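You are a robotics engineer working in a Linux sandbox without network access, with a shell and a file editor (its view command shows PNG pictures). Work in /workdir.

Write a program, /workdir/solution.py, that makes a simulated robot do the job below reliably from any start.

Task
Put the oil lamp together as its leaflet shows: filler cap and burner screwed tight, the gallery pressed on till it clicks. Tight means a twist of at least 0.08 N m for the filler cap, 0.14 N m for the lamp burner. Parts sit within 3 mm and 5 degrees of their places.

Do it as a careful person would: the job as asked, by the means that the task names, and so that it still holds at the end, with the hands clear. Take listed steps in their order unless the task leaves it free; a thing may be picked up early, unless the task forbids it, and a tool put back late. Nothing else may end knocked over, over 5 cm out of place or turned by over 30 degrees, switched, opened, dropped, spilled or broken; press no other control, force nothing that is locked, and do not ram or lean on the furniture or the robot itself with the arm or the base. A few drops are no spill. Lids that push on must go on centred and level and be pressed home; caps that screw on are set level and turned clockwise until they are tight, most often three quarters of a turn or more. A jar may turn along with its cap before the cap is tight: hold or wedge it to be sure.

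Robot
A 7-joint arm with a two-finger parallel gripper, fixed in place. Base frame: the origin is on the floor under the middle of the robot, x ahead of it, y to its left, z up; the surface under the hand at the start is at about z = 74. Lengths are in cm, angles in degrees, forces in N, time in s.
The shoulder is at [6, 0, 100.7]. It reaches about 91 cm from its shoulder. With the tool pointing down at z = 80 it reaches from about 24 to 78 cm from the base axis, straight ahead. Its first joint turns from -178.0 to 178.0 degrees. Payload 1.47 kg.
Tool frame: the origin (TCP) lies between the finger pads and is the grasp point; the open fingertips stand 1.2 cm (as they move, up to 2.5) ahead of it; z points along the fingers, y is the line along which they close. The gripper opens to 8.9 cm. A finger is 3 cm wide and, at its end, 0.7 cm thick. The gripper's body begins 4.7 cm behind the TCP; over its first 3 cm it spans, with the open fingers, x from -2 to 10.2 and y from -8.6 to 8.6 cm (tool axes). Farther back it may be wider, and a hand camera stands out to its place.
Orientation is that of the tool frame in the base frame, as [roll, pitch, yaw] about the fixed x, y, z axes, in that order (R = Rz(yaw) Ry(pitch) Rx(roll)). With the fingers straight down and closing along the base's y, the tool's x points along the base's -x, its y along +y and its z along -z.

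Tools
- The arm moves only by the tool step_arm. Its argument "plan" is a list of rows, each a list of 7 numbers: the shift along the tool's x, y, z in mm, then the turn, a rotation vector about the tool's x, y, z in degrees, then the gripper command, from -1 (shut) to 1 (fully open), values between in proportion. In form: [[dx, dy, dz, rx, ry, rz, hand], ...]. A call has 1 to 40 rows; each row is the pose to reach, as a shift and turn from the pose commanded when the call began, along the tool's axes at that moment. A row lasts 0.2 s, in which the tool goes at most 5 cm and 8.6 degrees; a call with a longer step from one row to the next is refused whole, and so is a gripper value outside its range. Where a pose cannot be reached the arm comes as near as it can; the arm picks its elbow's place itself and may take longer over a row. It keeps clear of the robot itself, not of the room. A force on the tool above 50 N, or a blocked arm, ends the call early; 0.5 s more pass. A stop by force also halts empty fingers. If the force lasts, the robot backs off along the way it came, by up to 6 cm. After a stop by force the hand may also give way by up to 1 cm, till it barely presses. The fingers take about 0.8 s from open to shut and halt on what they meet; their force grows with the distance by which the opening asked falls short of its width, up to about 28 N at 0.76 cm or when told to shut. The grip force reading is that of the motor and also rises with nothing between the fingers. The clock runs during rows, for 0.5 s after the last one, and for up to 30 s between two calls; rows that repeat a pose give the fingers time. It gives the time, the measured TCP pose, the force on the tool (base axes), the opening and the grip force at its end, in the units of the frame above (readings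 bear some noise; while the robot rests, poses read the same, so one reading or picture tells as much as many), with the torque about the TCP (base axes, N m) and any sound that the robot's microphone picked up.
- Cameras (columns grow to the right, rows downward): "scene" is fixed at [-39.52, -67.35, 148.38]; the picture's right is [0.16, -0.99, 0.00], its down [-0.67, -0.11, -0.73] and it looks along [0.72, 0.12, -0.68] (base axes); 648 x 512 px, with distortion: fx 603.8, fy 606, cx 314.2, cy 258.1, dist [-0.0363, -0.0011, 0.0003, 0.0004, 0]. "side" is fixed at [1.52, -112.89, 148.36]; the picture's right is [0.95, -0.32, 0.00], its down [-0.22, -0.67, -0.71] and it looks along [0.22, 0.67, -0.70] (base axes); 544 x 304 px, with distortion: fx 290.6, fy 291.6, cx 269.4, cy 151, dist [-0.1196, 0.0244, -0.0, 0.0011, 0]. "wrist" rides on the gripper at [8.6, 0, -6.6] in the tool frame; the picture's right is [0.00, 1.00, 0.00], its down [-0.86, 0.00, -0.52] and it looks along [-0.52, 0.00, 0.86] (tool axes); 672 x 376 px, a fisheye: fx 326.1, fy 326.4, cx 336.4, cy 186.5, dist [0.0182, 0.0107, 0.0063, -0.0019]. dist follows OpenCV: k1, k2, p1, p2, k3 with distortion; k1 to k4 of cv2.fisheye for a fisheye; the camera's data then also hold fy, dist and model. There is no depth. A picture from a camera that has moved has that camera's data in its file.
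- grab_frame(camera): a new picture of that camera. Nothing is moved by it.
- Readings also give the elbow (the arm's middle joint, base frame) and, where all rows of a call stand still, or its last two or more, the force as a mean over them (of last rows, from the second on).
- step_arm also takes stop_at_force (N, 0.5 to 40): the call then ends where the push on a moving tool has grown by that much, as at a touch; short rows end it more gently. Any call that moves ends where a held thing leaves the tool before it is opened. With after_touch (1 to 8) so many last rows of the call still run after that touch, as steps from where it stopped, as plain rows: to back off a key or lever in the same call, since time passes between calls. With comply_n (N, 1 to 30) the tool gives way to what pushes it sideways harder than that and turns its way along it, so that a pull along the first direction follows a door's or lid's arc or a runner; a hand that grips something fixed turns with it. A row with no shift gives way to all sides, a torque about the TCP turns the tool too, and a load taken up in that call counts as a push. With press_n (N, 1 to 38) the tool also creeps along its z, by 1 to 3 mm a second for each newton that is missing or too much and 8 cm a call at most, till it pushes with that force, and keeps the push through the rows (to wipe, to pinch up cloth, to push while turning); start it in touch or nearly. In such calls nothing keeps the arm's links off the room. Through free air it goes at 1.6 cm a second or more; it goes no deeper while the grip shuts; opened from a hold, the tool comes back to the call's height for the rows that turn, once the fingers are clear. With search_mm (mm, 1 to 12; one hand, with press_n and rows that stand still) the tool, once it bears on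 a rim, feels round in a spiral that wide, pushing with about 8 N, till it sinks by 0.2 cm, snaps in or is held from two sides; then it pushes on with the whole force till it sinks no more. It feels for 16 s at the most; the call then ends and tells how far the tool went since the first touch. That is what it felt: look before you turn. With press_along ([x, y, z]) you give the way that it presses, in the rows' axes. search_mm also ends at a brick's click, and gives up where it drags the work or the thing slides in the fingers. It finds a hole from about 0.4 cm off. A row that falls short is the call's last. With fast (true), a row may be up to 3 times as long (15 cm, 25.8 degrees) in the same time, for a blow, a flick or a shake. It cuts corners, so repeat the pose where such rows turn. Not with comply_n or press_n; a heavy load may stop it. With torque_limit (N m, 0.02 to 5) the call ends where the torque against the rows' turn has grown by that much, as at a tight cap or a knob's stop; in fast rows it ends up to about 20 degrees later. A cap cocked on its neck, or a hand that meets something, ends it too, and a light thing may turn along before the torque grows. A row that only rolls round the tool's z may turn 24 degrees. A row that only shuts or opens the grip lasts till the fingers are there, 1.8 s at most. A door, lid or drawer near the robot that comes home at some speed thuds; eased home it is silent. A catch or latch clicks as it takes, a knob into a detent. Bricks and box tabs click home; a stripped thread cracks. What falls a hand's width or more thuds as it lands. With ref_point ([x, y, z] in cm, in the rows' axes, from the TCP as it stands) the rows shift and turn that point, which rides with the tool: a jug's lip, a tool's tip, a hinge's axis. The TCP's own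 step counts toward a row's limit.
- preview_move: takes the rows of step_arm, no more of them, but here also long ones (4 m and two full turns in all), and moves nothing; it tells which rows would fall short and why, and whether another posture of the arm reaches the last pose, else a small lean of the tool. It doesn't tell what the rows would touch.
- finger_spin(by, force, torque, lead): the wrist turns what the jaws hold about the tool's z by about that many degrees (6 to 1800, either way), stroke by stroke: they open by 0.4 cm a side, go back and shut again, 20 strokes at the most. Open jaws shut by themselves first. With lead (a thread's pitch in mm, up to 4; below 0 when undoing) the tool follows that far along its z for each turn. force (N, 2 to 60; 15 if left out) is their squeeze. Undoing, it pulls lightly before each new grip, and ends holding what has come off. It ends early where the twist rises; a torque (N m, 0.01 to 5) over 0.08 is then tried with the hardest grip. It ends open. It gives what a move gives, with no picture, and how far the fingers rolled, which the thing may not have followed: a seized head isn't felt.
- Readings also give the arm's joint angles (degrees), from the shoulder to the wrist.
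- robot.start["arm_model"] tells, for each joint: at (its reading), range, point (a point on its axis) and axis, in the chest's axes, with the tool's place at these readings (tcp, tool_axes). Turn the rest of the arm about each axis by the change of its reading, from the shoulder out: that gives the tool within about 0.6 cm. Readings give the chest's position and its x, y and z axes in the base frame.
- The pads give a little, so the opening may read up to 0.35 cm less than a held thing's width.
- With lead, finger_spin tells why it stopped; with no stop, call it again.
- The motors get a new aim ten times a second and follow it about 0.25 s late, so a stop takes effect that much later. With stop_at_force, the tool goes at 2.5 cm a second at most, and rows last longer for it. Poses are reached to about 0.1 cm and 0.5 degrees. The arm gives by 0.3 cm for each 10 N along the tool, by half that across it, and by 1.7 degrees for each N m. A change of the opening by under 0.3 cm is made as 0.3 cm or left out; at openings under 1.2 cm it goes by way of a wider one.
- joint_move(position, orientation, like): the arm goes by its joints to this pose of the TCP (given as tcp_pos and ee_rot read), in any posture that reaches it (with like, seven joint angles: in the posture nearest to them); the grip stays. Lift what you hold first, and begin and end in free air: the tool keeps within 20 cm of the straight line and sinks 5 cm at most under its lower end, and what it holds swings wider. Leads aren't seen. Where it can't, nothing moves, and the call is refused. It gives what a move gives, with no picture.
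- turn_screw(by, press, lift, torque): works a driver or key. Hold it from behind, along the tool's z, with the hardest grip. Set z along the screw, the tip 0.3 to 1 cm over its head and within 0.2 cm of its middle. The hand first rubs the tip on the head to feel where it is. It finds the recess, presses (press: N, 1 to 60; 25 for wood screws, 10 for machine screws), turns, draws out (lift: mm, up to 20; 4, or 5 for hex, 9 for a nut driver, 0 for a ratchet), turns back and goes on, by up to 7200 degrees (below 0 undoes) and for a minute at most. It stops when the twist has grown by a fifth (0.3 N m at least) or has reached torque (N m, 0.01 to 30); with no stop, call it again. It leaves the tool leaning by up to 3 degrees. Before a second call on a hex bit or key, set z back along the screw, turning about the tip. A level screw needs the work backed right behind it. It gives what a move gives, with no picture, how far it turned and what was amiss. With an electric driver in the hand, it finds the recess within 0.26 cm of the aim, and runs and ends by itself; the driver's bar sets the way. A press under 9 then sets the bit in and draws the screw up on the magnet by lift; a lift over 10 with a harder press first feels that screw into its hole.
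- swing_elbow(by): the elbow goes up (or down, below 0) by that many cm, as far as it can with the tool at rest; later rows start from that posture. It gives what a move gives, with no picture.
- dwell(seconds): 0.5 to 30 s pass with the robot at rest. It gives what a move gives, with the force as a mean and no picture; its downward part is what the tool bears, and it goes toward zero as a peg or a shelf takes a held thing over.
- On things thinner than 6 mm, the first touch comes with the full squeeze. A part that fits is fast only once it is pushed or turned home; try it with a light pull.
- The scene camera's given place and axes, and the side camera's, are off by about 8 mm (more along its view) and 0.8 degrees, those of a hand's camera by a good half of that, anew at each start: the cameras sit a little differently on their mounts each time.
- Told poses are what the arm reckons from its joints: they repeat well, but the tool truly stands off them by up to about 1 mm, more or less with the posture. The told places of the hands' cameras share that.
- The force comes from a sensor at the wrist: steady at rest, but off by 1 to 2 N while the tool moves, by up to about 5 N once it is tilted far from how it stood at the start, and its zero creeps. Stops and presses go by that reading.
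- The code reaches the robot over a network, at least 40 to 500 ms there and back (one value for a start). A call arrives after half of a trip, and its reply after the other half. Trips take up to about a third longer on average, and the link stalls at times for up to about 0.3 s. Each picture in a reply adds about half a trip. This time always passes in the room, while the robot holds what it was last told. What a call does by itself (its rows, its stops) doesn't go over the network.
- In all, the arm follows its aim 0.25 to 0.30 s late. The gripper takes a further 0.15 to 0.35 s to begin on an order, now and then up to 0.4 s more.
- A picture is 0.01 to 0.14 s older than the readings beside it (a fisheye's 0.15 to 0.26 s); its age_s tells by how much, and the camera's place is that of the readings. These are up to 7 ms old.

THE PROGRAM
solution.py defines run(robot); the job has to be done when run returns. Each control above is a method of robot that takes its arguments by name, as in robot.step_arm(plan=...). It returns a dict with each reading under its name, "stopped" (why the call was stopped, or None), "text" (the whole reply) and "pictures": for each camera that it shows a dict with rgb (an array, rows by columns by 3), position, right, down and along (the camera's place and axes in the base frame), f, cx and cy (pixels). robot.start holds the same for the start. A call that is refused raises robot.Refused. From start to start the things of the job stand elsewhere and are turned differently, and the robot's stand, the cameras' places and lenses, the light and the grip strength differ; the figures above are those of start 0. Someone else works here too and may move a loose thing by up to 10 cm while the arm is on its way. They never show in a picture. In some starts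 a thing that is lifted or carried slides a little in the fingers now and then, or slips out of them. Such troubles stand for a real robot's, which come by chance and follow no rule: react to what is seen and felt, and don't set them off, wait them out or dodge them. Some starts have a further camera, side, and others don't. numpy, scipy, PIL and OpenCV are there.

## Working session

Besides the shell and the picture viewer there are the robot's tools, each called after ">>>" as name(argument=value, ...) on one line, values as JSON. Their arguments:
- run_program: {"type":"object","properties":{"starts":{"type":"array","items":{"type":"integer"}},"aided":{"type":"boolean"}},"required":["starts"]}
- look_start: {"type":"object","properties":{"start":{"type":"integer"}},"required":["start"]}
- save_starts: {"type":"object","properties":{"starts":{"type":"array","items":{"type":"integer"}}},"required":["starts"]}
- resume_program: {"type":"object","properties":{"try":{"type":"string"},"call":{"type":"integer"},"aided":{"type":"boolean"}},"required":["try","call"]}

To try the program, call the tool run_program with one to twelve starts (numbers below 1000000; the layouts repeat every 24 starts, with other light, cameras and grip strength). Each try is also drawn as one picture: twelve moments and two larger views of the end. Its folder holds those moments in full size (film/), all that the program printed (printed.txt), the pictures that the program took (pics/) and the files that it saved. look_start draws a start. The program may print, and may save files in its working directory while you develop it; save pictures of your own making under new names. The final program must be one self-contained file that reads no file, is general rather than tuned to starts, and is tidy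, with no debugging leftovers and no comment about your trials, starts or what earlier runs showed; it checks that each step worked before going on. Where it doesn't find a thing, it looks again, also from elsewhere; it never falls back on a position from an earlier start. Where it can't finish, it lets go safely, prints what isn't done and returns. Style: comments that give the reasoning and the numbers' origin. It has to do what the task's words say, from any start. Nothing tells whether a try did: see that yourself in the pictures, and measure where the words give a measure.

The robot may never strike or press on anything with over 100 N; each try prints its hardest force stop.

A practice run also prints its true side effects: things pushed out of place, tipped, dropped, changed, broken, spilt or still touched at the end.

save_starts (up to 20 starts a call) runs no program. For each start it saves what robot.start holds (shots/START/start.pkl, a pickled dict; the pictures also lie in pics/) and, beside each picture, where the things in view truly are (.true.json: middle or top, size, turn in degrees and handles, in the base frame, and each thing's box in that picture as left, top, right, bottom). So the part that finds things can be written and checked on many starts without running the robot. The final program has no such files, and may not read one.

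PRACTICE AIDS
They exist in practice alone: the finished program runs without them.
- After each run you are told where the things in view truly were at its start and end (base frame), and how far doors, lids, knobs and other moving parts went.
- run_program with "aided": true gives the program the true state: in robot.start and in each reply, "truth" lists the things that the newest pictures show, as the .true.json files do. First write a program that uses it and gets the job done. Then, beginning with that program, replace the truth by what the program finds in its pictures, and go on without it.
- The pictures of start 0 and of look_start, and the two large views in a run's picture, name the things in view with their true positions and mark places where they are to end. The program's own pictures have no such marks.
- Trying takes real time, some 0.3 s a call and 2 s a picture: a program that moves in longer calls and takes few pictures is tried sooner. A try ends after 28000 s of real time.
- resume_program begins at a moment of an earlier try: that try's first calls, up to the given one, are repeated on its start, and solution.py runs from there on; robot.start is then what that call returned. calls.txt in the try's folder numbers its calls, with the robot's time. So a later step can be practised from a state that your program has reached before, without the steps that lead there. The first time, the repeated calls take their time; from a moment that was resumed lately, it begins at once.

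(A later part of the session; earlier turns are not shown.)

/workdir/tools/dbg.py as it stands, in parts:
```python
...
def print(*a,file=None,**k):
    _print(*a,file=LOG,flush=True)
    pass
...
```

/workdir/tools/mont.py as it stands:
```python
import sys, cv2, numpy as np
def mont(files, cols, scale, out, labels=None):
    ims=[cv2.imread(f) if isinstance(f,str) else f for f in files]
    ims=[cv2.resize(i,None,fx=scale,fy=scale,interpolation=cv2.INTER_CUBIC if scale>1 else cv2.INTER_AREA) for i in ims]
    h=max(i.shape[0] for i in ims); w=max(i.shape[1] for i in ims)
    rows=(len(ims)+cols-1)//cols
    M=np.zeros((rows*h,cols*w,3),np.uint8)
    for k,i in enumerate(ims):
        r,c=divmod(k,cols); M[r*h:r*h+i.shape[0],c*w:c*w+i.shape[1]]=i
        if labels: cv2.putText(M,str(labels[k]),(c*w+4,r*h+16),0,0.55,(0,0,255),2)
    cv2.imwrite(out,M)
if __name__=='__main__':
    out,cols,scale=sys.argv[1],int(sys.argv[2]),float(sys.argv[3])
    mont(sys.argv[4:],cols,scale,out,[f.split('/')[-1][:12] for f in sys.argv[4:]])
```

```bash
cd /workdir; cat > /tmp/capm.py <<'E'
import sys,glob
sys.path.insert(0,'tools')
from mont import mont
fs=[];lb=[]
for k in (200,203,205,206,210,211):
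    p=sorted(glob.glob(f'runs/048_start{k}/film/*'))
    print(k,[x.split('/')[-1] for x in p])
E
python3 /tmp/capm.py
```

```text
200 ['00_0s.png', '01_23s.png', '02_86s.png', '03_110s.png', '04_138s.png', '05_180s.png', '06_254s.png', '07_321s.png', '08_398s.png', '09_493s.png', '10_685s.png', '11_786s.png']
203 ['00_0s.png', '01_36s.png', '02_63s.png', '03_128s.png', '04_183s.png', '05_261s.png', '06_326s.png', '07_450s.png', '08_629s.png', '09_821s.png', '10_912s.png', '11_1052s.png']
205 ['00_0s.png', '01_22s.png', '02_46s.png', '03_103s.png', '04_131s.png', '05_164s.png', '06_205s.png', '07_258s.png', '08_318s.png', '09_418s.png', '10_541s.png', '11_688s.png']
206 ['00_0s.png', '01_22s.png', '02_56s.png', '03_107s.png', '04_136s.png', '05_190s.png', '06_241s.png', '07_334s.png', '08_412s.png', '09_509s.png', '10_723s.png', '11_764s.png']
210 ['00_0s.png', '01_25s.png', '02_84s.png', '03_108s.png', '04_136s.png', '05_202s.png', '06_286s.png', '07_355s.png', '08_441s.png', '09_547s.png', '10_757s.png', '11_898s.png']
211 ['00_0s.png', '01_24s.png', '02_48s.png', '03_102s.png', '04_144s.png', '05_184s.png', '06_228s.png', '07_287s.png', '08_365s.png', '09_481s.png', '10_602s.png', '11_734s.png']
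```

>>> run_program(starts=[212,213,214,215,216,217,218,219,220,221,222,223])

```text
start 212: the program ran to its end; ended at 748 s after 433 calls; force stops 0; side effects: none; picture: runs/049_start212/film.png
truly, at the start (base frame, cm): lamp font middle [71.1, -4.8, 80.8], turned 96.0 degrees; tube wick middle [58.8, 20.4, 77.0], turned -10.0 degrees; shade ring middle [71.6, 26.9, 75.9], turned -107.0 degrees; flame spreader middle [71.7, 13.0, 76.7], turned 113.0 degrees; lamp chimney middle [53.1, -29.1, 82.2], turned 172.0 degrees; lamp shade middle [69.4, -27.8, 79.5], turned -35.0 degrees; dust cover middle [65.9, -41.2, 76.4], turned -137.0 degrees; filler cap middle [57.7, 25.8, 75.9], turned 155.0 degrees; lamp burner middle [51.9, 11.6, 77.1], turned 98.0 degrees; chimney gallery middle [66.5, 11.4, 76.5], turned -89.0 degrees
truly, at the end (base frame, cm): lamp font middle [71.0, -4.8, 80.8], turned 96.0 degrees; tube wick middle [71.1, -4.8, 85.8], turned -33.0 degrees; shade ring middle [71.1, -4.8, 85.1], turned -116.0 degrees; flame spreader middle [71.1, -4.8, 87.7], turned 103.0 degrees; lamp chimney middle [71.0, -4.8, 93.3], turned -155.0 degrees; lamp shade middle [71.1, -4.7, 89.6], turned -6.0 degrees; dust cover middle [71.1, -4.7, 101.2], turned -102.0 degrees; filler cap middle [70.5, -0.1, 83.1], turned 174.0 degrees; lamp burner middle [71.0, -4.8, 85.0], turned 83.0 degrees; chimney gallery middle [71.0, -4.8, 86.1], turned -99.0 degrees; burner board middle [65.8, 19.9, 75.3], turned -89.0 degrees
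burner: it is no longer where it was seen
The lamp is together.

start 213: the program ran to its end; ended at 1074 s after 505 calls; force stops 0; side effects: none; picture: runs/049_start213/film.png
truly, at the start (base frame, cm): lamp font middle [35.2, -53.9, 80.8], turned -139.0 degrees; tube wick middle [60.4, -44.5, 77.0], turned 24.0 degrees; shade ring middle [67.5, -32.4, 75.9], turned 3.0 degrees; flame spreader middle [56.9, -40.3, 76.7], turned 102.0 degrees; lamp chimney middle [6.2, -71.2, 82.2], turned -128.0 degrees; lamp shade middle [26.0, -71.4, 79.5], turned -107.0 degrees; dust cover middle [11.0, -64.0, 76.4], turned -26.0 degrees; filler cap middle [42.5, -28.1, 74.9], turned 113.0 degrees; lamp burner middle [47.9, -35.3, 77.3], turned 128.0 degrees; chimney gallery middle [50.6, -45.4, 76.5], turned -147.0 degrees
truly, at the end (base frame, cm): lamp font middle [35.2, -53.9, 80.8], turned -139.0 degrees; tube wick middle [35.2, -54.0, 85.8], turned 9.0 degrees; shade ring middle [35.1, -53.9, 85.1], turned -35.0 degrees; flame spreader middle [35.2, -54.0, 87.7], turned 81.0 degrees; lamp chimney middle [35.2, -54.0, 93.3], turned -96.0 degrees; lamp shade middle [35.1, -53.9, 89.6], turned 167.0 degrees; dust cover middle [35.2, -54.1, 101.2], turned -10.0 degrees; filler cap middle [31.6, -57.0, 83.1], turned -107.0 degrees; lamp burner middle [35.2, -53.9, 85.0], turned 116.0 degrees; chimney gallery middle [35.2, -53.9, 86.1], turned -160.0 degrees
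The lamp is together.

start 214: the program ran to its end; ended at 912 s after 429 calls; force stops 0; side effects: none; picture: runs/049_start214/film.png
truly, at the start (base frame, cm): lamp font middle [68.7, -4.3, 80.8], turned 65.0 degrees; tube wick middle [58.2, 21.5, 77.0], turned 4.0 degrees; shade ring middle [63.0, 33.8, 75.9], turned 151.0 degrees; flame spreader middle [73.0, 14.9, 76.7], turned -66.0 degrees; lamp chimney middle [57.6, -41.1, 82.2], turned 58.0 degrees; lamp shade middle [71.6, -35.8, 79.5], turned 70.0 degrees; dust cover middle [53.2, -28.4, 76.4], turned 36.0 degrees; filler cap middle [48.7, 20.1, 74.9], turned -130.0 degrees; lamp burner middle [56.6, 12.5, 77.3], turned -90.0 degrees; chimney gallery middle [65.6, 11.1, 76.5], turned -90.0 degrees
truly, at the end (base frame, cm): lamp font middle [68.7, -4.3, 80.8], turned 66.0 degrees; tube wick middle [68.7, -4.3, 85.8], turned -36.0 degrees; shade ring middle [68.7, -4.2, 85.1], turned 134.0 degrees; flame spreader middle [68.7, -4.3, 87.7], turned -92.0 degrees; lamp chimney middle [68.7, -4.4, 93.3], turned 131.0 degrees; lamp shade middle [68.7, -4.3, 89.6], turned 94.0 degrees; dust cover middle [68.8, -4.3, 101.2], turned 62.0 degrees; filler cap middle [70.6, 0.0, 83.1], turned -63.0 degrees; lamp burner middle [68.7, -4.3, 85.0], turned -97.0 degrees; chimney gallery middle [68.7, -4.3, 86.1], turned -77.0 degrees; burner board middle [65.1, 19.6, 75.3], turned -90.0 degrees
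The lamp is together.

start 215: the program ran to its end; ended at 754 s after 392 calls; force stops 0; side effects: none; picture: runs/049_start215/film.png
truly, at the start (base frame, cm): lamp font middle [68.9, -16.2, 80.8], turned -119.0 degrees; tube wick middle [49.8, 3.1, 75.2], turned -84.0 degrees; shade ring middle [64.3, 24.2, 75.9], turned 106.0 degrees; flame spreader middle [56.3, 8.1, 76.7], turned -153.0 degrees; lamp chimney middle [54.9, -52.8, 82.2], turned -141.0 degrees; lamp shade middle [72.0, -48.2, 79.5], turned -154.0 degrees; dust cover middle [56.9, -35.3, 76.4], turned -170.0 degrees; filler cap middle [63.5, 11.0, 75.9], turned 25.0 degrees; lamp burner middle [73.3, 11.9, 77.3], turned 161.0 degrees; chimney gallery middle [66.0, 3.9, 76.5], turned -84.0 degrees
truly, at the end (base frame, cm): lamp font middle [68.9, -16.3, 80.8], turned -120.0 degrees; tube wick middle [68.9, -16.2, 85.8], turned -89.0 degrees; shade ring middle [68.9, -16.2, 85.1], turned 79.0 degrees; flame spreader middle [68.9, -16.2, 87.7], turned -175.0 degrees; lamp chimney middle [68.9, -16.2, 93.3], turned -103.0 degrees; lamp shade middle [68.9, -16.1, 89.6], turned -135.0 degrees; dust cover middle [69.0, -16.2, 101.2], turned -148.0 degrees; filler cap middle [66.5, -20.3, 83.1], turned 70.0 degrees; lamp burner middle [68.9, -16.3, 85.0], turned 136.0 degrees; chimney gallery middle [68.9, -16.3, 86.1], turned -96.0 degrees
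The lamp is together.

start 216: the program ran to its end; ended at 748 s after 428 calls; force stops 0; side effects: none; picture: runs/049_start216/film.png
truly, at the start (base frame, cm): lamp font middle [40.2, -46.8, 80.8], turned -34.0 degrees; tube wick middle [45.9, -22.8, 75.1], turned -125.0 degrees; shade ring middle [68.7, -25.3, 75.9], turned -124.0 degrees; flame spreader middle [65.4, -36.7, 76.7], turned -100.0 degrees; lamp chimney middle [5.1, -50.5, 76.5], turned 70.0 degrees; lamp shade middle [26.5, -74.7, 79.5], turned -84.0 degrees; dust cover middle [24.2, -56.3, 76.4], turned -75.0 degrees; filler cap middle [62.5, -16.0, 75.9], turned 90.0 degrees; lamp burner middle [52.4, -29.9, 77.3], turned 43.0 degrees; chimney gallery middle [57.6, -34.7, 76.5], turned -124.0 degrees; burner board middle [61.9, -27.4, 75.3], turned -124.0 degrees
truly, at the end (base frame, cm): lamp font middle [40.3, -46.7, 80.8], turned -32.0 degrees; tube wick middle [40.2, -46.7, 85.8], turned -179.0 degrees; shade ring middle [40.4, -46.7, 85.1], turned -156.0 degrees; flame spreader middle [40.3, -46.7, 87.7], turned -129.0 degrees; lamp chimney middle [40.3, -46.7, 93.3], turned 138.0 degrees; lamp shade middle [40.4, -46.6, 89.6], turned -159.0 degrees; dust cover middle [40.3, -46.8, 101.2], turned -69.0 degrees; lamp burner middle [40.3, -46.7, 85.0], turned 20.0 degrees; chimney gallery middle [40.3, -46.7, 86.1], turned -152.0 degrees
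The lamp is together.

start 217: the program ran to its end; ended at 1157 s after 664 calls; force stops 0; side effects: none; picture: runs/049_start217/film.png
truly, at the start (base frame, cm): lamp font middle [65.9, -4.7, 80.8], turned -162.0 degrees; tube wick middle [73.4, 13.8, 77.0], turned 68.0 degrees; shade ring middle [71.1, 29.6, 75.9], turned 86.0 degrees; flame spreader middle [51.7, 22.6, 76.7], turned 163.0 degrees; lamp chimney middle [51.3, -37.4, 82.2], turned 69.0 degrees; lamp shade middle [71.3, -25.5, 79.5], turned -20.0 degrees; dust cover middle [67.2, -42.6, 76.4], turned 97.0 degrees; filler cap middle [57.5, 26.0, 75.9], turned 156.0 degrees; lamp burner middle [51.8, 33.6, 77.3], turned 118.0 degrees; chimney gallery middle [64.7, 14.2, 76.5], turned -81.0 degrees
truly, at the end (base frame, cm): lamp font middle [65.8, -4.7, 80.8], turned -162.0 degrees; tube wick middle [65.8, -4.7, 85.8], turned 59.0 degrees; shade ring middle [65.8, -4.8, 85.1], turned 34.0 degrees; flame spreader middle [65.8, -4.7, 87.7], turned 89.0 degrees; lamp chimney middle [65.7, -4.7, 93.3], turned 105.0 degrees; lamp shade middle [65.9, -4.7, 89.5], turned -3.0 degrees; dust cover middle [67.2, -42.6, 76.4], turned 97.0 degrees; filler cap middle [61.3, -6.1, 83.1], turned 146.0 degrees; lamp burner middle [65.8, -4.7, 85.0], turned 83.0 degrees; chimney gallery middle [65.8, -4.7, 86.1], turned -93.0 degrees; shade board middle [63.7, -32.2, 74.5], turned -93.0 degrees
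flame spreader: the fingers didn't close on it as planned
dust cover: the hand can't get at it where it lies
dust cover: the hand can't get at it where it lies
dust cover: the hand can't get at it where it lies
dust cover: the hand can't get at it where it lies
dust cover: the hand can't get at it where it lies
dust cover: the hand can't get at it where it lies
Not done: dust cover

start 218: the program ran to its end; ended at 863 s after 415 calls; force stops 0; side effects: none; picture: runs/049_start218/film.png
truly, at the start (base frame, cm): lamp font middle [71.1, -4.7, 80.8], turned -84.0 degrees; tube wick middle [54.4, 28.9, 77.0], turned 65.0 degrees; shade ring middle [65.9, 33.2, 75.9], turned 16.0 degrees; flame spreader middle [72.7, 13.3, 76.7], turned 23.0 degrees; lamp chimney middle [53.0, -38.7, 82.2], turned -109.0 degrees; lamp shade middle [55.7, -22.5, 79.5], turned 102.0 degrees; dust cover middle [63.8, -38.0, 76.4], turned -69.0 degrees; filler cap middle [64.6, 21.2, 75.9], turned -168.0 degrees; lamp burner middle [50.5, 16.5, 77.1], turned 128.0 degrees; chimney gallery middle [77.3, 19.5, 76.5], turned 83.0 degrees; burner board middle [64.4, 19.8, 75.3], turned -87.0 degrees
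truly, at the end (base frame, cm): lamp font middle [71.1, -4.8, 80.8], turned -85.0 degrees; tube wick middle [71.2, -4.8, 85.8], turned 44.0 degrees; shade ring middle [71.2, -4.7, 85.1], turned -25.0 degrees; flame spreader middle [71.2, -4.8, 87.7], turned 15.0 degrees; lamp chimney middle [71.2, -4.7, 93.3], turned -69.0 degrees; lamp shade middle [71.2, -4.7, 89.6], turned 127.0 degrees; dust cover middle [71.3, -4.8, 101.2], turned -35.0 degrees; filler cap middle [71.5, -9.5, 83.1], turned 98.0 degrees; lamp burner middle [71.1, -4.8, 85.0], turned 28.0 degrees; chimney gallery middle [71.1, -4.8, 86.1], turned 69.0 degrees; burner board middle [64.4, 19.8, 75.3], turned -87.0 degrees
The lamp is together.

start 219: the program ran to its end; ended at 759 s after 443 calls; force stops 0; side effects: none; picture: runs/049_start219/film.png
truly, at the start (base frame, cm): lamp font middle [45.3, -52.1, 80.8], turned -36.0 degrees; tube wick middle [56.8, -23.8, 77.0], turned 16.0 degrees; shade ring middle [72.5, -24.9, 75.9], turned -57.0 degrees; flame spreader middle [64.2, -39.1, 76.7], turned -47.0 degrees; lamp chimney middle [8.0, -67.5, 82.2], turned 33.0 degrees; lamp shade middle [27.1, -73.0, 79.5], turned -136.0 degrees; dust cover middle [17.5, -57.4, 76.4], turned -103.0 degrees; filler cap middle [63.0, -17.2, 75.9], turned 166.0 degrees; lamp burner middle [48.1, -27.5, 77.3], turned -24.0 degrees; chimney gallery middle [58.6, -37.9, 76.5], turned -35.0 degrees; burner board middle [62.6, -29.3, 75.3], turned -130.0 degrees
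truly, at the end (base frame, cm): lamp font middle [43.3, -49.4, 80.8], turned -36.0 degrees; tube wick middle [43.3, -49.4, 85.8], turned -15.0 degrees; shade ring middle [43.3, -49.4, 85.1], turned -79.0 degrees; flame spreader middle [43.3, -49.4, 87.7], turned -56.0 degrees; lamp chimney middle [43.3, -49.4, 93.3], turned 61.0 degrees; lamp shade middle [43.3, -49.4, 89.6], turned 155.0 degrees; dust cover middle [43.3, -49.5, 101.2], turned -77.0 degrees; lamp burner middle [43.3, -49.4, 85.0], turned -39.0 degrees; chimney gallery middle [43.3, -49.4, 86.1], turned -56.0 degrees
The lamp is together.

start 220: the program ran to its end; ended at 711 s after 427 calls; force stops 0; side effects: none; picture: runs/049_start220/film.png
truly, at the start (base frame, cm): lamp font middle [39.6, -51.0, 80.8], turned -47.0 degrees; tube wick middle [59.3, -29.9, 77.0], turned 53.0 degrees; shade ring middle [74.2, -33.5, 75.9], turned -104.0 degrees; flame spreader middle [60.2, -43.6, 75.8], turned -10.0 degrees; lamp chimney middle [20.3, -61.5, 82.2], turned 38.0 degrees; lamp shade middle [27.5, -78.0, 79.5], turned -133.0 degrees; dust cover middle [16.2, -68.2, 76.4], turned -36.0 degrees; filler cap middle [58.9, -21.4, 75.9], turned -42.0 degrees; lamp burner middle [51.6, -34.0, 77.3], turned -137.0 degrees; chimney gallery middle [58.0, -38.6, 76.5], turned -129.0 degrees
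truly, at the end (base frame, cm): lamp font middle [39.6, -50.9, 80.8], turned -46.0 degrees; tube wick middle [39.6, -50.9, 85.8], turned 21.0 degrees; shade ring middle [39.6, -51.0, 85.1], turned -63.0 degrees; flame spreader middle [39.6, -50.9, 87.7], turned 20.0 degrees; lamp chimney middle [39.6, -51.0, 93.3], turned 64.0 degrees; lamp shade middle [39.7, -51.0, 89.6], turned -113.0 degrees; dust cover middle [39.6, -51.1, 101.2], turned -9.0 degrees; filler cap middle [42.8, -54.3, 83.1], turned -58.0 degrees; lamp burner middle [39.6, -50.9, 85.0], turned -155.0 degrees; chimney gallery middle [39.6, -50.9, 86.1], turned -133.0 degrees
The lamp is together.

start 221: the program ran to its end; ended at 967 s after 473 calls; force stops 0; side effects: none; picture: runs/049_start221/film.png
truly, at the start (base frame, cm): lamp font middle [68.4, -5.4, 80.8], turned -62.0 degrees; tube wick middle [54.3, 29.2, 77.0], turned 96.0 degrees; shade ring middle [70.8, 25.0, 75.9], turned -90.0 degrees; flame spreader middle [60.9, 20.8, 76.7], turned 91.0 degrees; lamp chimney middle [55.3, -29.6, 82.2], turned -163.0 degrees; lamp shade middle [51.0, -44.3, 79.1], turned 135.0 degrees; dust cover middle [67.9, -39.1, 76.4], turned -40.0 degrees; filler cap middle [76.5, 12.6, 75.9], turned 137.0 degrees; lamp burner middle [52.1, 14.4, 77.1], turned -63.0 degrees; chimney gallery middle [66.8, 13.8, 76.5], turned -13.0 degrees; shade board middle [63.8, -29.6, 74.5], turned -91.0 degrees
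truly, at the end (base frame, cm): lamp font middle [68.5, -5.4, 80.8], turned -62.0 degrees; tube wick middle [68.5, -5.4, 85.8], turned 74.0 degrees; shade ring middle [68.5, -5.4, 85.1], turned -120.0 degrees; flame spreader middle [68.5, -5.4, 87.7], turned 75.0 degrees; lamp chimney middle [68.5, -5.5, 93.3], turned -164.0 degrees; lamp shade middle [68.5, -5.4, 89.5], turned 175.0 degrees; dust cover middle [68.6, -5.5, 101.2], turned -9.0 degrees; filler cap middle [70.7, -9.5, 83.0], turned 17.0 degrees; lamp burner middle [68.5, -5.4, 85.0], turned -104.0 degrees; chimney gallery middle [68.5, -5.4, 86.1], turned -23.0 degrees
burner: it slipped out of the fingers
The lamp is together.

start 222: the program ran to its end; ended at 679 s after 416 calls; force stops 0; side effects: none; picture: runs/049_start222/film.png
truly, at the start (base frame, cm): lamp font middle [65.7, -19.0, 80.8], turned 75.0 degrees; tube wick middle [66.6, 3.3, 77.0], turned -95.0 degrees; shade ring middle [70.1, 19.1, 75.8], turned 128.0 degrees; flame spreader middle [72.6, -2.3, 76.7], turned -7.0 degrees; lamp chimney middle [54.1, -58.1, 82.2], turned -23.0 degrees; lamp shade middle [70.1, -52.2, 79.5], turned 24.0 degrees; dust cover middle [53.8, -49.6, 76.4], turned -111.0 degrees; filler cap middle [70.7, 4.5, 75.9], turned -177.0 degrees; lamp burner middle [53.1, 18.0, 77.1], turned 70.0 degrees; chimney gallery middle [53.5, 0.8, 76.5], turned -126.0 degrees
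truly, at the end (base frame, cm): lamp font middle [65.6, -19.0, 80.8], turned 76.0 degrees; tube wick middle [65.6, -19.0, 85.8], turned -108.0 degrees; shade ring middle [65.6, -19.0, 85.1], turned 81.0 degrees; flame spreader middle [65.6, -19.0, 87.7], turned -42.0 degrees; lamp chimney middle [65.6, -18.9, 93.3], turned 16.0 degrees; lamp shade middle [65.5, -19.0, 89.6], turned 50.0 degrees; dust cover middle [65.7, -19.0, 101.2], turned -76.0 degrees; lamp burner middle [65.6, -19.0, 85.0], turned -32.0 degrees; chimney gallery middle [65.6, -19.0, 86.1], turned -147.0 degrees; burner board middle [65.2, 4.3, 75.3], turned -90.0 degrees
The lamp is together.

start 223: the program ran to its end; ended at 799 s after 418 calls; force stops 0; side effects: none; picture: runs/049_start223/film.png
truly, at the start (base frame, cm): lamp font middle [32.9, -51.0, 80.8], turned 128.0 degrees; tube wick middle [49.0, -25.6, 77.0], turned -39.0 degrees; shade ring middle [67.0, -32.7, 75.9], turned -20.0 degrees; flame spreader middle [55.1, -25.9, 76.7], turned -90.0 degrees; lamp chimney middle [1.6, -76.4, 82.2], turned 71.0 degrees; lamp shade middle [29.0, -72.7, 79.5], turned 159.0 degrees; dust cover middle [11.9, -59.2, 75.9], turned -65.0 degrees; filler cap middle [50.3, -34.8, 75.9], turned 85.0 degrees; lamp burner middle [42.6, -30.4, 77.1], turned -88.0 degrees; chimney gallery middle [52.3, -44.9, 76.5], turned 101.0 degrees
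truly, at the end (base frame, cm): lamp font middle [32.8, -50.9, 80.8], turned 127.0 degrees; tube wick middle [32.8, -50.9, 85.8], turned -63.0 degrees; shade ring middle [32.9, -50.9, 85.1], turned -50.0 degrees; flame spreader middle [32.8, -50.9, 87.7], turned -131.0 degrees; lamp chimney middle [32.8, -50.9, 93.3], turned 110.0 degrees; lamp shade middle [32.9, -50.8, 89.6], turned 80.0 degrees; dust cover middle [32.9, -50.9, 101.2], turned 11.0 degrees; filler cap middle [30.0, -47.1, 83.1], turned 80.0 degrees; lamp burner middle [32.8, -50.9, 85.0], turned -91.0 degrees; chimney gallery middle [32.8, -50.9, 86.1], turned 92.0 degrees; burner board middle [54.4, -38.3, 75.3], turned -134.0 degrees
The lamp is together.
```

View /workdir/runs/049_start217/film.png

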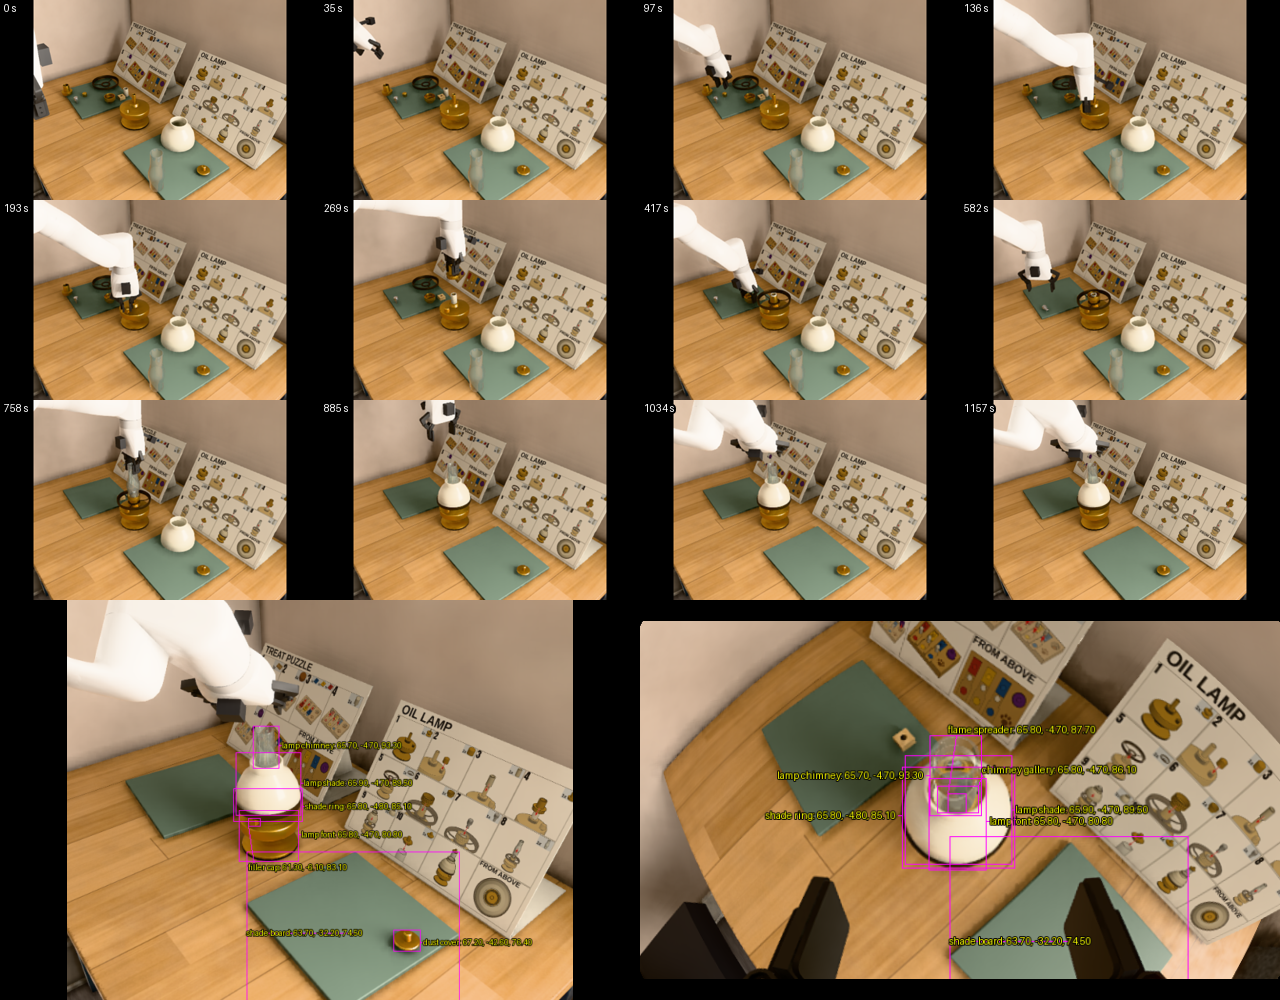

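```bash
cd /workdir; sed -n 420,900p solution.py
```

```text
            lever, offsets, weights = view.equations(*traced, reach if k >= 0 else 1.5 * reach)
            rows = np.zeros((len(lever), len(prior)))
            rows[:, :6] = -np.c_[lever @ view.axes.T, np.cross(traced[0] - view.eye, lever) @ view.axes.T]
            if k >= 0:
                rows[:, 6 + 3 * k:9 + 3 * k] = lever
            else:
                # The pads show the same in every view, so they mustn't count anew each time.
                weights = weights / 5
            normal += rows.T @ (rows * weights[:, None])
            right += rows.T @ (offsets * weights)
        step = np.linalg.solve(normal, right)
        mount = mount + step[:6]
        bodies = [body.moved(np.eye(3), shift) for body, shift in zip(bodies, step[6:].reshape(-1, 3))]
        for view in views:
            view.correct(mount)
    return mount, bodies


# The hand's sizes come from the robot's description and from pictures of it. They serve to plan ways and
# to tell the fingers from the room; a picture itself always brings its camera's exact data.
FULL_OPENING = 8.88
CAMERA = np.array([8.65, 0.0, -6.65])
CAMERA_AXIS = np.array([-0.517, 0.0, 0.856])


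def fingertip(opening):
    """How far the fingertips stand ahead of the TCP: they ride on parallel links 5.5 cm long."""
    return np.sqrt(5.5 ** 2 - (opening / 2 - 0.9) ** 2) - 3.0


def finger_boxes(opening):
    """Pads, their backs, the knuckles and the outer links, as ranges of x, y and z in the tool frame."""
    y, z = opening / 2, fingertip(opening)
    one = [((-1.5, 1.5), (y, y + 0.7), (z - 4.2, z)),
           ((-0.9, 0.9), (y + 0.7, y + 1.35), (z - 4.2, z - 0.9)),
           ((-1.5, 1.5), (y - 0.1, y + 2.1), (z - 7.0, z - 3.9)),
           ((-1.0, 1.0), (y + 2.1, y + 5.7 - 0.14 * opening), (-11.0, min(z - 5.2, -4.2)))]
    return np.array(one + [(xs, (-ys[1], -ys[0]), zs) for xs, ys, zs in one])


def finger_corners(opening):
    return np.array(list(product((-1.5, 0, 1.5), (-opening / 2, opening / 2), [fingertip(opening)])))


def pad_edges(opening):
    """Points and tangents on the straight edges of the open fingertips that the hand's camera sees against the room."""
    ends = np.array([[(-1.1, 0.12, 0), (1.0, 0.12, 0)], [(-1.43, 0, -2.4), (-1.43, 0, -0.5)],
                     [(1.3, 0.35, 0), (1.3, 0.6, 0)], [(1.4, 0.83, -0.8), (1.4, 0.83, -0.2)]])
    ends = ends + [0, opening / 2, fingertip(opening) + 0.08]
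    starts, stops = np.r_[ends, ends * [1, -1, 1]].transpose(1, 0, 2)
    return np.linspace(starts, stops, 6).reshape(-1, 3), np.tile(unit(stops - starts), (6, 1))


def box_points(box, gap):
    """Points at most `gap` apart on the faces of a box."""
    ticks = [np.linspace(low, high, int(np.ceil((high - low) / gap)) + 1) for low, high in box]
    points = np.stack(np.meshgrid(*ticks), -1).reshape(-1, 3)
    return points[(points[:, :, None] == np.asarray(box)).any((1, 2))]


def hand_boxes(opening):
    """The fingers, then the body, the wrist, the camera, its bracket and the box across from it, grown by 3 mm."""
    return np.r_[finger_boxes(opening), [
        ((-2.8, 2.8), (-5.5, 5.5), (-7.5, -4.4)),
        ((-4.0, 4.0), (-5.5, 5.5), (-16.0, -7.5)), ((-4.3, 4.3), (-4.3, 4.3), (-30.0, -16.0)),
        ((7.0, 10.8), (-1.8, 1.8), (-10.5, -6.5)), ((3.7, 8.3), (-1.2, 1.2), (-13.0, -9.0)),
        ((-6.5, -3.7), (-2.5, 2.5), (-12.5, -8.2))]]


@lru_cache
def hand_points(opening):
    """Points on the hand in the tool frame, densest on the pads."""
    gaps = [0.6, 1.0, 1.5, 2.0] * 2 + [1.7, 2.2, 3.0, 1.5, 2.0, 2.0]
    return np.concatenate([box_points(box, gap) for box, gap in zip(hand_boxes(opening), gaps)])


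def placed(points, p, R):
    """Points of the tool frame in the base frame, for rows of tool poses."""
    return points @ np.swapaxes(R, -1, -2) + p[..., None, :]


def aim(yaw, tilt):
    """The tool leaning from straight down by `tilt` toward the heading `yaw`, where its camera then is."""
    return turn(UP, yaw) @ turn([0, 1, 0], -tilt) @ np.diag([1.0, -1.0, -1.0])


class Arm:
    """The robot's calls, in base-frame poses, and its kinematics."""

    def __init__(self, robot):
        self.robot = robot
        self.opening, self.heard = FULL_OPENING, ""
        self.bumped = False  # whether it has run into something, so that the table may not be as it was seen
        self.read(robot.start)
        model = robot.start["arm_model"]
        chest, chest_axes = np.array(robot.start["chest position"]), np.array(robot.start["chest axes"])
        self.limits = np.array(model["range"]).T
        tool_axes = Rotation.from_matrix((np.array(model["tool_axes"]) @ chest_axes).T).as_matrix()
        self.zero = np.array(model["at"]), np.array(model["tcp"]) @ chest_axes + chest, tool_axes
        self.pivots = np.array(model["point"]) @ chest_axes + chest
        self.hinges = unit(np.array(model["axis"]) @ chest_axes)
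        self.shoulder = self.pivots[0]

    def read(self, reply):
        self.p = np.array(reply["tcp_pos"], float)
        self.R = Rotation.from_euler("xyz", reply["ee_rot"], degrees=True).as_matrix()
        self.q = np.array(reply["joint angles"], float)
        self.width = reply["gripper_width"]
        self.twist = reply["moment"][2]
        self.stopped = reply["stopped"] or ""
        self.heard += str(reply.get("heard") or "")

    @property
    def clicked(self):
        return "snap" in self.heard or "click" in self.heard

    def forward(self, q):
        """Tool poses, joint places and joint axes for rows of joint angles."""
        q0, p0, R0 = self.zero
        change = np.radians(np.atleast_2d(q) - q0)[..., None, None]
        R, t = np.tile(np.eye(3), (len(change), 1, 1)), np.zeros(3)
        pivots, hinges = [], []
        for j, (pivot, hinge) in enumerate(zip(self.pivots, self.hinges)):
            pivots.append(R @ pivot + t)
            hinges.append(R @ hinge)
            K = np.cross(np.eye(3), hinge)
            R = R @ (np.eye(3) + np.sin(change[:, j]) * K + (1 - np.cos(change[:, j])) * K @ K)
            t = pivots[-1] - R @ pivot
        return R @ p0 + t, R @ R0, np.stack(pivots, 1), np.stack(hinges, 1)

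    def inverse(self, p, R, q, rounds=40):
        """Joint angles near rows q that give poses (p, R) with the elbow up, and which of them do."""
        q = np.array(np.atleast_2d(q), float)
        for left in range(rounds, 0, -1):
            at, axes, pivots, hinges = self.forward(q)
            error = np.c_[(p - at) / 30, Rotation.from_matrix(R @ axes.transpose(0, 2, 1)).as_rotvec()]
            Jt = np.concatenate([np.cross(hinges, at[:, None] - pivots) / 30, hinges], 2)
            J = Jt.transpose(0, 2, 1)
            wish = -np.radians(q) * [0, 0, 0.5, 0, 0.03, 0, 0] * (left > 6)
            rest = error[..., None] - J @ wish[..., None]
            step = wish + (Jt @ np.linalg.solve(J @ Jt + 1e-3 * np.eye(6), rest))[..., 0]
            step *= np.minimum(1, 0.5 / (np.abs(step).max(1, keepdims=True) + 1e-9))
            q = np.clip(q + np.degrees(step), self.limits[0] + 8, self.limits[1] - 8)
        return q, np.linalg.norm(error, axis=1) < 0.003

    def usual_postures(self, p, R):
        """Rough postures for rows of poses: turned toward them, the last joint at the roll that they ask for."""
        q = np.tile([0.0, 20, 0, 100, 0, 60, 0], (len(p), 1))
        q[:, 0] = [self.bearing(place) for place in p]
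        rest = Rotation.from_matrix(self.forward(q)[1].transpose(0, 2, 1) @ R).as_quat()
        q[:, 6] = (np.degrees(2 * np.arctan2(rest[:, 2], rest[:, 3])) + 180) % 360 - 180
        return q

    def postures(self, p, R, near=None):
        """A posture for each of the poses (p, R), near the given ones, and a cost that is infinite where there is none."""
        p, R = np.reshape(p, (-1, 3)), np.reshape(R, (-1, 3, 3))
        q, good = self.inverse(p, R, self.usual_postures(p, R) if near is None else near)
        # The arm is straight with its elbow joint at 23 degrees and folded at 160; near both it moves badly.
        cramp = np.maximum(55 - q[:, 3], 0) + np.maximum(q[:, 3] - 135, 0)
        # With the wrist straight, two joints line up: the tool wavers and the elbow swings about.
        straight = np.maximum(20 - np.abs(q[:, 5]), 0)
        cost = np.abs(q[:, 2]) / 60 + (q[:, 4] / 100) ** 2 + (q[:, 6] / 130) ** 4 + (cramp / 16) ** 2 + (straight / 9) ** 2
        return q, np.where(good & (q[:, 3] > 33) & (q[:, 3] < 155) & (np.abs(q[:, 2]) < 45), cost, np.inf)

    def bearing(self, p):
        return azimuth(p - self.shoulder)

    def run(self, poses, **options):
        """Send rows that lead through the poses, given in the base frame."""
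        hand = float(np.clip(2 * self.opening / FULL_OPENING - 1, -1, 1))
        plan = [[*map(float, self.R.T @ (p - self.p) * 10),
                 *map(float, Rotation.from_matrix(self.R.T @ R).as_rotvec(degrees=True)), hand] for p, R in poses]
        self.read(self.robot.step_arm(plan=plan, **options))

    def move(self, p, R=None, stride=3.0, **options):
        """Go along a straight line in rows of at most `stride` cm."""
        swivel = Rotation.from_matrix(self.R.T @ (self.R if R is None else R)).as_rotvec()
        rows = int(np.clip(np.ceil(max(np.linalg.norm(p - self.p) / stride, np.linalg.norm(swivel) / 0.12)), 1, 39))
        shares = np.r_[1:rows + 1, rows] / rows
        self.run([(self.p + (p - self.p) * s, self.R @ Rotation.from_rotvec(swivel * s).as_matrix())
                  for s in shares], **options)

    def shift(self, by, **options):
        self.move(self.p + by, **options)

    def roll(self, degrees, **options):
        """Turn about the fingers, clockwise as the hand sees it, by under half a turn."""
        rows = int(np.ceil(abs(degrees) / 15))
        self.run([(self.p, self.R @ turn(UP, degrees * row / rows)) for row in [*range(1, rows + 1), rows]], **options)

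    def rest(self):
        self.read(self.robot.dwell(seconds=0.5))

    def grip(self, opening):
        self.opening = min(opening, FULL_OPENING)
        self.run([(self.p, self.R)])

    def swing_to(self, p, R, like):
        """Go by the joints to a pose and its posture; if that is refused or risky, feel the way in straight pieces."""
        if not self.bumped:
            with suppress(self.robot.Refused):
                euler = Rotation.from_matrix(R).as_euler("xyz", degrees=True)
                self.read(self.robot.joint_move(position=p.tolist(), orientation=euler.tolist(), like=like.tolist()))
                return
        for piece in [*zip(*self.forward(np.linspace(self.q, like, 7)[1:-1])[:2]), (p, R)]:
            self.move(*piece, stop_at_force=12)
            if "force" in self.stopped or "left the tool" in self.stopped:
                return

    def swing_through(self, stops):
        """Go through poses and their postures, in legs so short that the robot takes them as planned.

        Returns False if the arm comes out in another posture: from there the rest of the way is unchecked.
        """
        planned = self.q
        for p, R, posture in stops:
            postures = np.linspace(self.q, posture, int(np.abs(posture - self.q).max() / 100) + 2)[1:]
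            places, axes = self.forward(postures[:-1])[:2]
            for like, at, turned in zip(postures, [*places, p], [*axes, R]):
                if np.abs(self.q - planned).max() > 15:
                    return False
                self.swing_to(at, turned, like)
                planned = like
                if np.linalg.norm(at - self.p) > 1:
                    self.bumped |= "force" in self.stopped
                    raise Trouble("the arm stopped on its way")
        # The arm is still settling when the call returns, and a picture is a quarter of a second old.
        self.rest()
        return True


FAINT = 0.18  # half the support that a plain view of an opaque part gives


@dataclass(eq=False)
class Part:
    """A part of the lamp. Its heights count from its underside, `meets` and `seat` from the font's."""

    name: str
    material: str
    shape: Shape
    grip: tuple = None  # width, lowest and highest point of the wall that the fingers take
    meets: float = 0.0  # where its underside first comes to a tight passage
    seat: float = 0.0  # where its underside ends
    travel: float = 0.0  # the last of its way, which takes screwing or pressing
    twist: float = 0.0  # N m that count as tight, if it screws on
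    host: "Part" = None  # what it goes on or into
    reversible: bool = False  # whether its two ends are alike

    @property
    def faint(self):
        """The least likeness that counts as this part."""
        return 0.08 if self.shape.clear else FAINT

    @property
    def tilts(self):
        """The tilts to look for: those at which it rests, and two for leaning on something."""
        return {14, 28, *(tilt for tilt in self.shape.rests if tilt <= 90 or not self.reversible)}


# The outlines are measured in close pictures of the hand's camera; they are good to about 0.2 mm.
FONT = Part("font", "brass", Shape([
    (0, 0), (5.97, 0), (5.97, 0.5), (5.0, 1.0), (3.4, 1.72), (1.78, 2.2), (1.78, 2.8), (3.8, 3.66), (6.17, 5.26),
    (6.17, 7.4), (4.73, 8.0), (1.87, 8.47), (1.87, 9.8), (0.79, 9.8), (0.79, 13.55), (0.57, 13.55), (0.57, 10), (0, 10)]),
    (3.74, 8.5, 9.8))
NECK = Part("filler neck", "brass", Shape([(0, 0), (0.7, 0), (0.7, 1.2), (0, 1.2)]), seat=7.95)
NECK_OFFSET = 4.73  # from the font's axis
CAP = Part("filler cap", "brass", Shape([
    (0, 1.4), (0.8, 1.4), (0.8, 0), (1.06, 0), (1.06, 1.58), (0.91, 1.8), (0, 1.8)]),
    (2.17, 0.0, 1.6), 9.15, 8.2, travel=0.35, twist=0.08, host=NECK)
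WICK = Part("wick", "pale", Shape([(0.87, 0), (1.16, 0), (1.16, 3.97), (0.87, 3.97)]),
            (2.31, 0.0, 3.97), 13.55, 9.8, host=FONT, reversible=True)
BURNER = Part("burner", "brass", Shape([
    (1.95, 0), (2.38, 0), (2.38, 1.33), (2.59, 1.33), (2.59, 1.46), (1.47, 1.46), (1.47, 4.66), (1.23, 4.66),
    (1.23, 1.25), (1.95, 1.25)]), (2.93, 1.45, 4.66), 12.55, 8.67, travel=0.62, twist=0.14, host=FONT)
RING = Part("shade ring", "dark", Shape(
    [(5.98, 0.67), (6.86, 0.67), (6.86, 1.98), (6.66, 1.98), (6.66, 0.87), (5.98, 0.87)],
    [(1.54, 0), (2.39, 0), (2.39, 0.33), (1.54, 0.33)]), (0.3, 0.9, 1.98), 13.33, 10.12, host=BURNER)
GALLERY = Part("gallery", "brass", Shape([
    (1.53, 0), (1.85, 0), (1.85, 1.2), (2.55, 1.2), (2.55, 2.95), (2.28, 2.95), (2.28, 1.47), (1.53, 1.47)]),
    (5.09, 1.2, 2.95), 13.33, 10.62, travel=0.1, host=BURNER)
SPREADER = Part("flame spreader", "pale", Shape([
    (0, 0), (0.49, 0), (0.49, 1.6), (0.78, 1.6), (0.78, 2.0), (0.94, 2.12), (0.94, 3.15), (0.75, 3.4), (0, 3.4)]),
    (1.87, 2.12, 3.15), 13.55, 12.0, host=FONT)
CHIMNEY = Part("chimney", "pale", Shape([
    (0, 0), (2.18, 0), (2.18, 2.6), (2.47, 4.06), (2.62, 5.5), (2.46, 7.24), (1.93, 10.34), (1.82, 14.5), (0, 14.5)],
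    clear=True), (3.78, 10.5, 14.5), 13.57, 12.07, host=GALLERY)
SHADE = Part("shade", "pale", Shape([
    (6.16, 0), (6.49, 0), (6.47, 1.62), (5.98, 3.86), (4.81, 6.0), (3.25, 7.3), (3.25, 9.0), (2.89, 9.0),
    (2.89, 7.3), (5.6, 4.1)]), (6.5, 7.3, 9.0), 12.1, 11.07, host=RING)
COVER = Part("dust cover", "brass", Shape([
    (0, 0), (1.5, 0), (1.5, 0.7), (2.22, 0.7), (2.22, 0.92), (0.7, 1.2), (0.7, 2.6), (0, 2.8)]),
    (1.39, 1.2, 2.6), 26.57, 25.85, host=CHIMNEY)
LEAFLET_ORDER = CAP, WICK, BURNER, RING, GALLERY, SPREADER, CHIMNEY, SHADE, COVER
LARGEST_FIRST = SHADE, RING, BURNER, GALLERY, COVER, WICK, SPREADER, CAP, CHIMNEY


class Table:
    """What is known of the table: the ground's heights on a raster, and where the parts are.

    The raster's columns run along the table's front edge, its rows away from the robot.
    """

    CELL = 0.4

    def __init__(self, origin, bearing):
        self.axes = np.array([heading(bearing + 90), heading(bearing)])
        self.corner = origin * [1, 1, 0] + np.array([-75.0, 15.0]) @ self.axes
        steps = np.stack(np.meshgrid(np.arange(0, 150, self.CELL), np.arange(0, 100, self.CELL)), -1)
        self.points = self.corner + steps @ self.axes
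        self.heights = np.full(steps.shape[:2], TABLE)
        self.sides = np.full(steps.shape[:2], np.inf)  # how far it is to the table's nearer end
        self.bare = self.top = np.zeros(steps.shape[:2], bool)
        self.bodies = {}
        self.balks = []  # tool poses at which the present step has gone wrong

    def others(self, *parts):
        return [body for part, body in self.bodies.items() if part not in parts]

    def read(self, raster, points):
        cells = ((points - self.corner) @ self.axes.T / self.CELL + 0.5).astype(int)
        return raster[np.clip(cells[..., 1], 0, len(raster) - 1), np.clip(cells[..., 0], 0, raster.shape[1] - 1)]

    def cells(self, corners):
        """The cells inside a convex outline."""
        return cv2.fillConvexPoly(np.zeros(self.heights.shape, np.uint8), np.round(corners).astype(np.int32), 1) > 0

    def headroom(self, points):
        """For rows of points: how near they come to the ground or to a wall."""
        return np.minimum(points[..., 2] - self.read(self.heights, points), self.read(self.sides, points)).min(-1)

    def clearance(self, points, *left_out):
        """For rows of points: how near they come to the ground or to a part."""
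        return np.minimum(self.headroom(points), nearest(points, self.others(*left_out)))

    def open_ground(self, margin, *left_out):
        """Cells of the table and its boards that lie outside the parts by this margin."""
        ground = self.top & (self.heights < TABLE + 3)
        for body in self.others(*left_out):
            ground &= np.linalg.norm((self.points - body.middle)[..., :2], axis=2) > body.shape.radius + margin
        return ground

    def looks(self, views, height, *materials):
        """For each view: how much the cells, raised to this height, look like the materials, and how well it sees them."""
        points = self.points + UP * height
        for view in views:
            pixels = view.project(points)
            looks = sample(sum(view.materials[name] for name in materials), pixels)
            yield looks, view.shows(pixels) * unit(view.eye - points)[..., 2] ** 3

    def votes(self, views, height, *materials):
        """The share of the views that see the materials at this height; steep views count most."""
        looks, weights = map(np.array, zip(*self.looks(views, height, *materials)))
        return (looks * weights).sum(0) / (weights.sum(0) + 0.05)

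    def peaks(self, raster, pattern, radius):
        """Places where the raster best matches a round pattern, a function of the radius, the best first."""
        reach = int(radius / self.CELL)
        radii = np.hypot(*np.mgrid[-reach:reach + 1, -reach:reach + 1]) * self.CELL
        inner, whole = pattern(radii), radii <= radius
        match = blur(cv2.filter2D(raster, -1, inner / inner.sum() - whole / whole.sum()), 1)
        tops = (match == cv2.dilate(match, np.ones((7, 7)))) & (match > 0.03) & (self.heights < TABLE + 3)
        return self.points[tops][np.argsort(-match[tops])]

    def boards(self, views):
        """Corner cells of the two broadest green patches, each squared off over what stands on it."""
        green = cv2.morphologyEx(np.uint8(self.votes(views, TABLE + 1, "green") > 0.45), cv2.MORPH_CLOSE, np.ones((9, 9)))
        boxes = sorted(map(cv2.minAreaRect, patches(green)), key=lambda box: min(box[1]))
        return [cv2.boxPoints(box) for box in boxes[-2:]]

    def map_ground(self, views):
        """Find the height of all that isn't a part: the boards, the block on one of them, the leaflets and the wall."""
        heights = np.full(self.heights.shape, TABLE)
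        raised_wood = self.votes(views, TABLE + 2.6, "wood")
        boards = self.boards(views)
        if not boards:
            raise Trouble("the boards aren't to be seen")
        for corners in boards:
            board = self.cells(corners)
            heights[board] = TABLE + 1
            # The block is 2.8 cm square and stands square to its board; 4 mm are added all round.
            match = blur(cv2.blur(raised_wood * minimum_filter(board, 9), (7, 7)), 1)
            _, best, _, middle = cv2.minMaxLoc(match)
            if best > 0.2:
                heights[self.cells(middle + unit(corners - corners.mean(0)) * 2.5 / self.CELL)] = TABLE + 2.7
        # Going outward, the table is free up to where no view sees wood any more. The leaflets stand in a line there.
        wood = np.max([blur(looks * (seen > 0), 2) for looks, seen in self.looks(views, TABLE, "wood", "green")], 0)
        self.bare = (wood > 0.6) | (heights > TABLE)
        self.top = self.cells(cv2.convexHull(max(patches(self.bare), key=cv2.contourArea)))
        start = int(20 / self.CELL)
        ends = start + np.cumsum(np.where(self.bare, 1, -3)[start:], 0).argmax(0)
        behind_boards = np.flatnonzero(heights.max(0) > TABLE)
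        slope, offset = siegelslopes(ends[behind_boards], behind_boards)
        # The leaflets lean back by 27 degrees; 23 and a cm of margin are assumed.
        beyond = (np.arange(len(heights))[:, None] - offset - slope * np.arange(len(ends))) * self.CELL + 1
        self.heights = np.maximum(heights, TABLE + 2.35 * beyond)
        # Past the table's ends there may be a wall. The ends are taken as straight, and 1.5 cm nearer than they are seen.
        rows = np.arange(start, int(np.nonzero(heights > TABLE)[0].mean()))
        wood, columns = (self.bare & self.top)[rows], np.arange(len(ends))
        right, left = (np.polyval(siegelslopes(column, rows), np.arange(len(heights)))[:, None]
                       for column in (wood.argmax(1), columns[-1] - wood[:, ::-1].argmax(1)))
        self.sides = np.minimum(columns - right, left - columns) * self.CELL - 1.5
        self.top &= self.sides > 0

    def free_spot(self, part, shoulder):
        """A place on level ground with room for the part and the hand, about 55 cm out and far from the walls."""
        level = minimum_filter(self.heights, 3) == maximum_filter(self.heights, 3)
        ground = self.open_ground(1, part) & self.bare & level
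        room, headway = (cv2.distanceTransform(cells.astype(np.uint8), cv2.DIST_L2, 5) * self.CELL
                         for cells in (ground, self.heights < TABLE + 10))
        aside, out = np.moveaxis((self.points - shoulder) @ self.axes.T, -1, 0)
        # A leaning hand takes up 25 cm.
        merit = np.minimum(room, part.shape.bound + 8) + 0.3 * np.minimum(np.minimum(headway, self.sides), 25)
        merit -= (np.hypot(aside, out) - 55) ** 2 / 50 + aside ** 2 / 500
        best = np.unravel_index(merit.argmax(), merit.shape)
        return self.points[best] + UP * self.heights[best]

    def level_under(self, body):
        """The height of the ground if that bears the body evenly, or None where it may lean on a board's edge."""
        middle, footprint = (np.minimum(self.read(self.heights, points), TABLE + 1)
                             for points in (body.middle + 0.8 * heading(np.arange(0, 360, 45)), body.skin(1.0)))
        on_ground = body.skin(1.0)[:, 2].min() < middle.min() + 0.7
        return middle.min() if on_ground and footprint.max() <= middle.min() else None


def patches(raster):
    """The outlines of the raster's patches."""
    return cv2.findContours(raster.astype(np.uint8), cv2.RETR_EXTERNAL, cv2.CHAIN_APPROX_NONE)[0]


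def nearest(points, bodies):
    """For rows of points: how near they come to any of the bodies, up to the reach of their tables."""
    gaps = np.full(points.shape[:-1], Shape.HALO)
    for body in bodies:
        near = np.abs(points - body.middle).max(-1) < body.shape.bound + Shape.HALO
        gaps[near] = np.minimum(gaps[near], body.distance(points[near]))
    return gaps.min(-1)


def best_views(views, point, others, count):
    """The nearest views that have the point in plain sight, but for what is right at it."""
    others = [body for body in others if body.distance(point) > 1]
    good = [v for v in views if v.shows(v.project(point), 12) and not v.hidden(point[None], others)[0]]
    return sorted(good, key=lambda v: v.pixel_size(point))[:count]


def resting(shape, tilt, yaw, place):
    """The shape, tilted toward the heading `yaw`, with its middle over `place` and its lowest point at that height."""
    axis = turn(heading(yaw + 90), tilt) @ UP
    low = (shape.outline[:, 1] * axis[2] - shape.outline[:, 0] * np.hypot(*axis[:2])).min()
    return Body(shape, place - axis * [1, 1, 0] * shape.height / 2 - UP * low, axis)


def glass_support(body, views, others):
    """Glass has faint edges all round, where a chance match has one strong line: its weakest quarter counts most."""
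    totals, counts = np.zeros(4), np.full(4, 5.0)
    for view in views:
        points, pixels, normals = view.outline(body, others)
        offsets = points - body.middle
        quarter = 2 * (offsets @ body.axis > 0) + (offsets @ np.cross(body.axis, body.middle - view.eye) > 0)
        totals += np.bincount(quarter, np.minimum(view.agreement(pixels, normals), 0.35), 4)
        counts += np.bincount(quarter, minlength=4)
    return np.sort(totals / counts) @ [0.6, 0.4, 0.2, 0]


def likeness(part, body, views, others):
    """How surely the views show the part as this body, by its edges and its colour."""
    looks, points = [0.0], body.skin(part.shape.bound / 3)
    for view in views:
        pixels = view.project(points)
        material = view.materials[part.material] + part.shape.clear * view.materials["green"]
        looks += list(sample(material, pixels[view.shows(pixels) & ~view.hidden(points, others)]))
    if part.shape.clear:
        return glass_support(body, views, others) * min(1, np.mean(looks) / 0.5) ** 2
    # Hollows, glints and mirrored things take up to two thirds of a part.
    return support([body], views, others) * min(1, np.mean(looks) / 0.33)


def open_end_down(cap, views):
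    """The cap, turned end for end if its darker end isn't the open one: its outline hardly tells them apart."""
    def brightness(body, radius, view):
```

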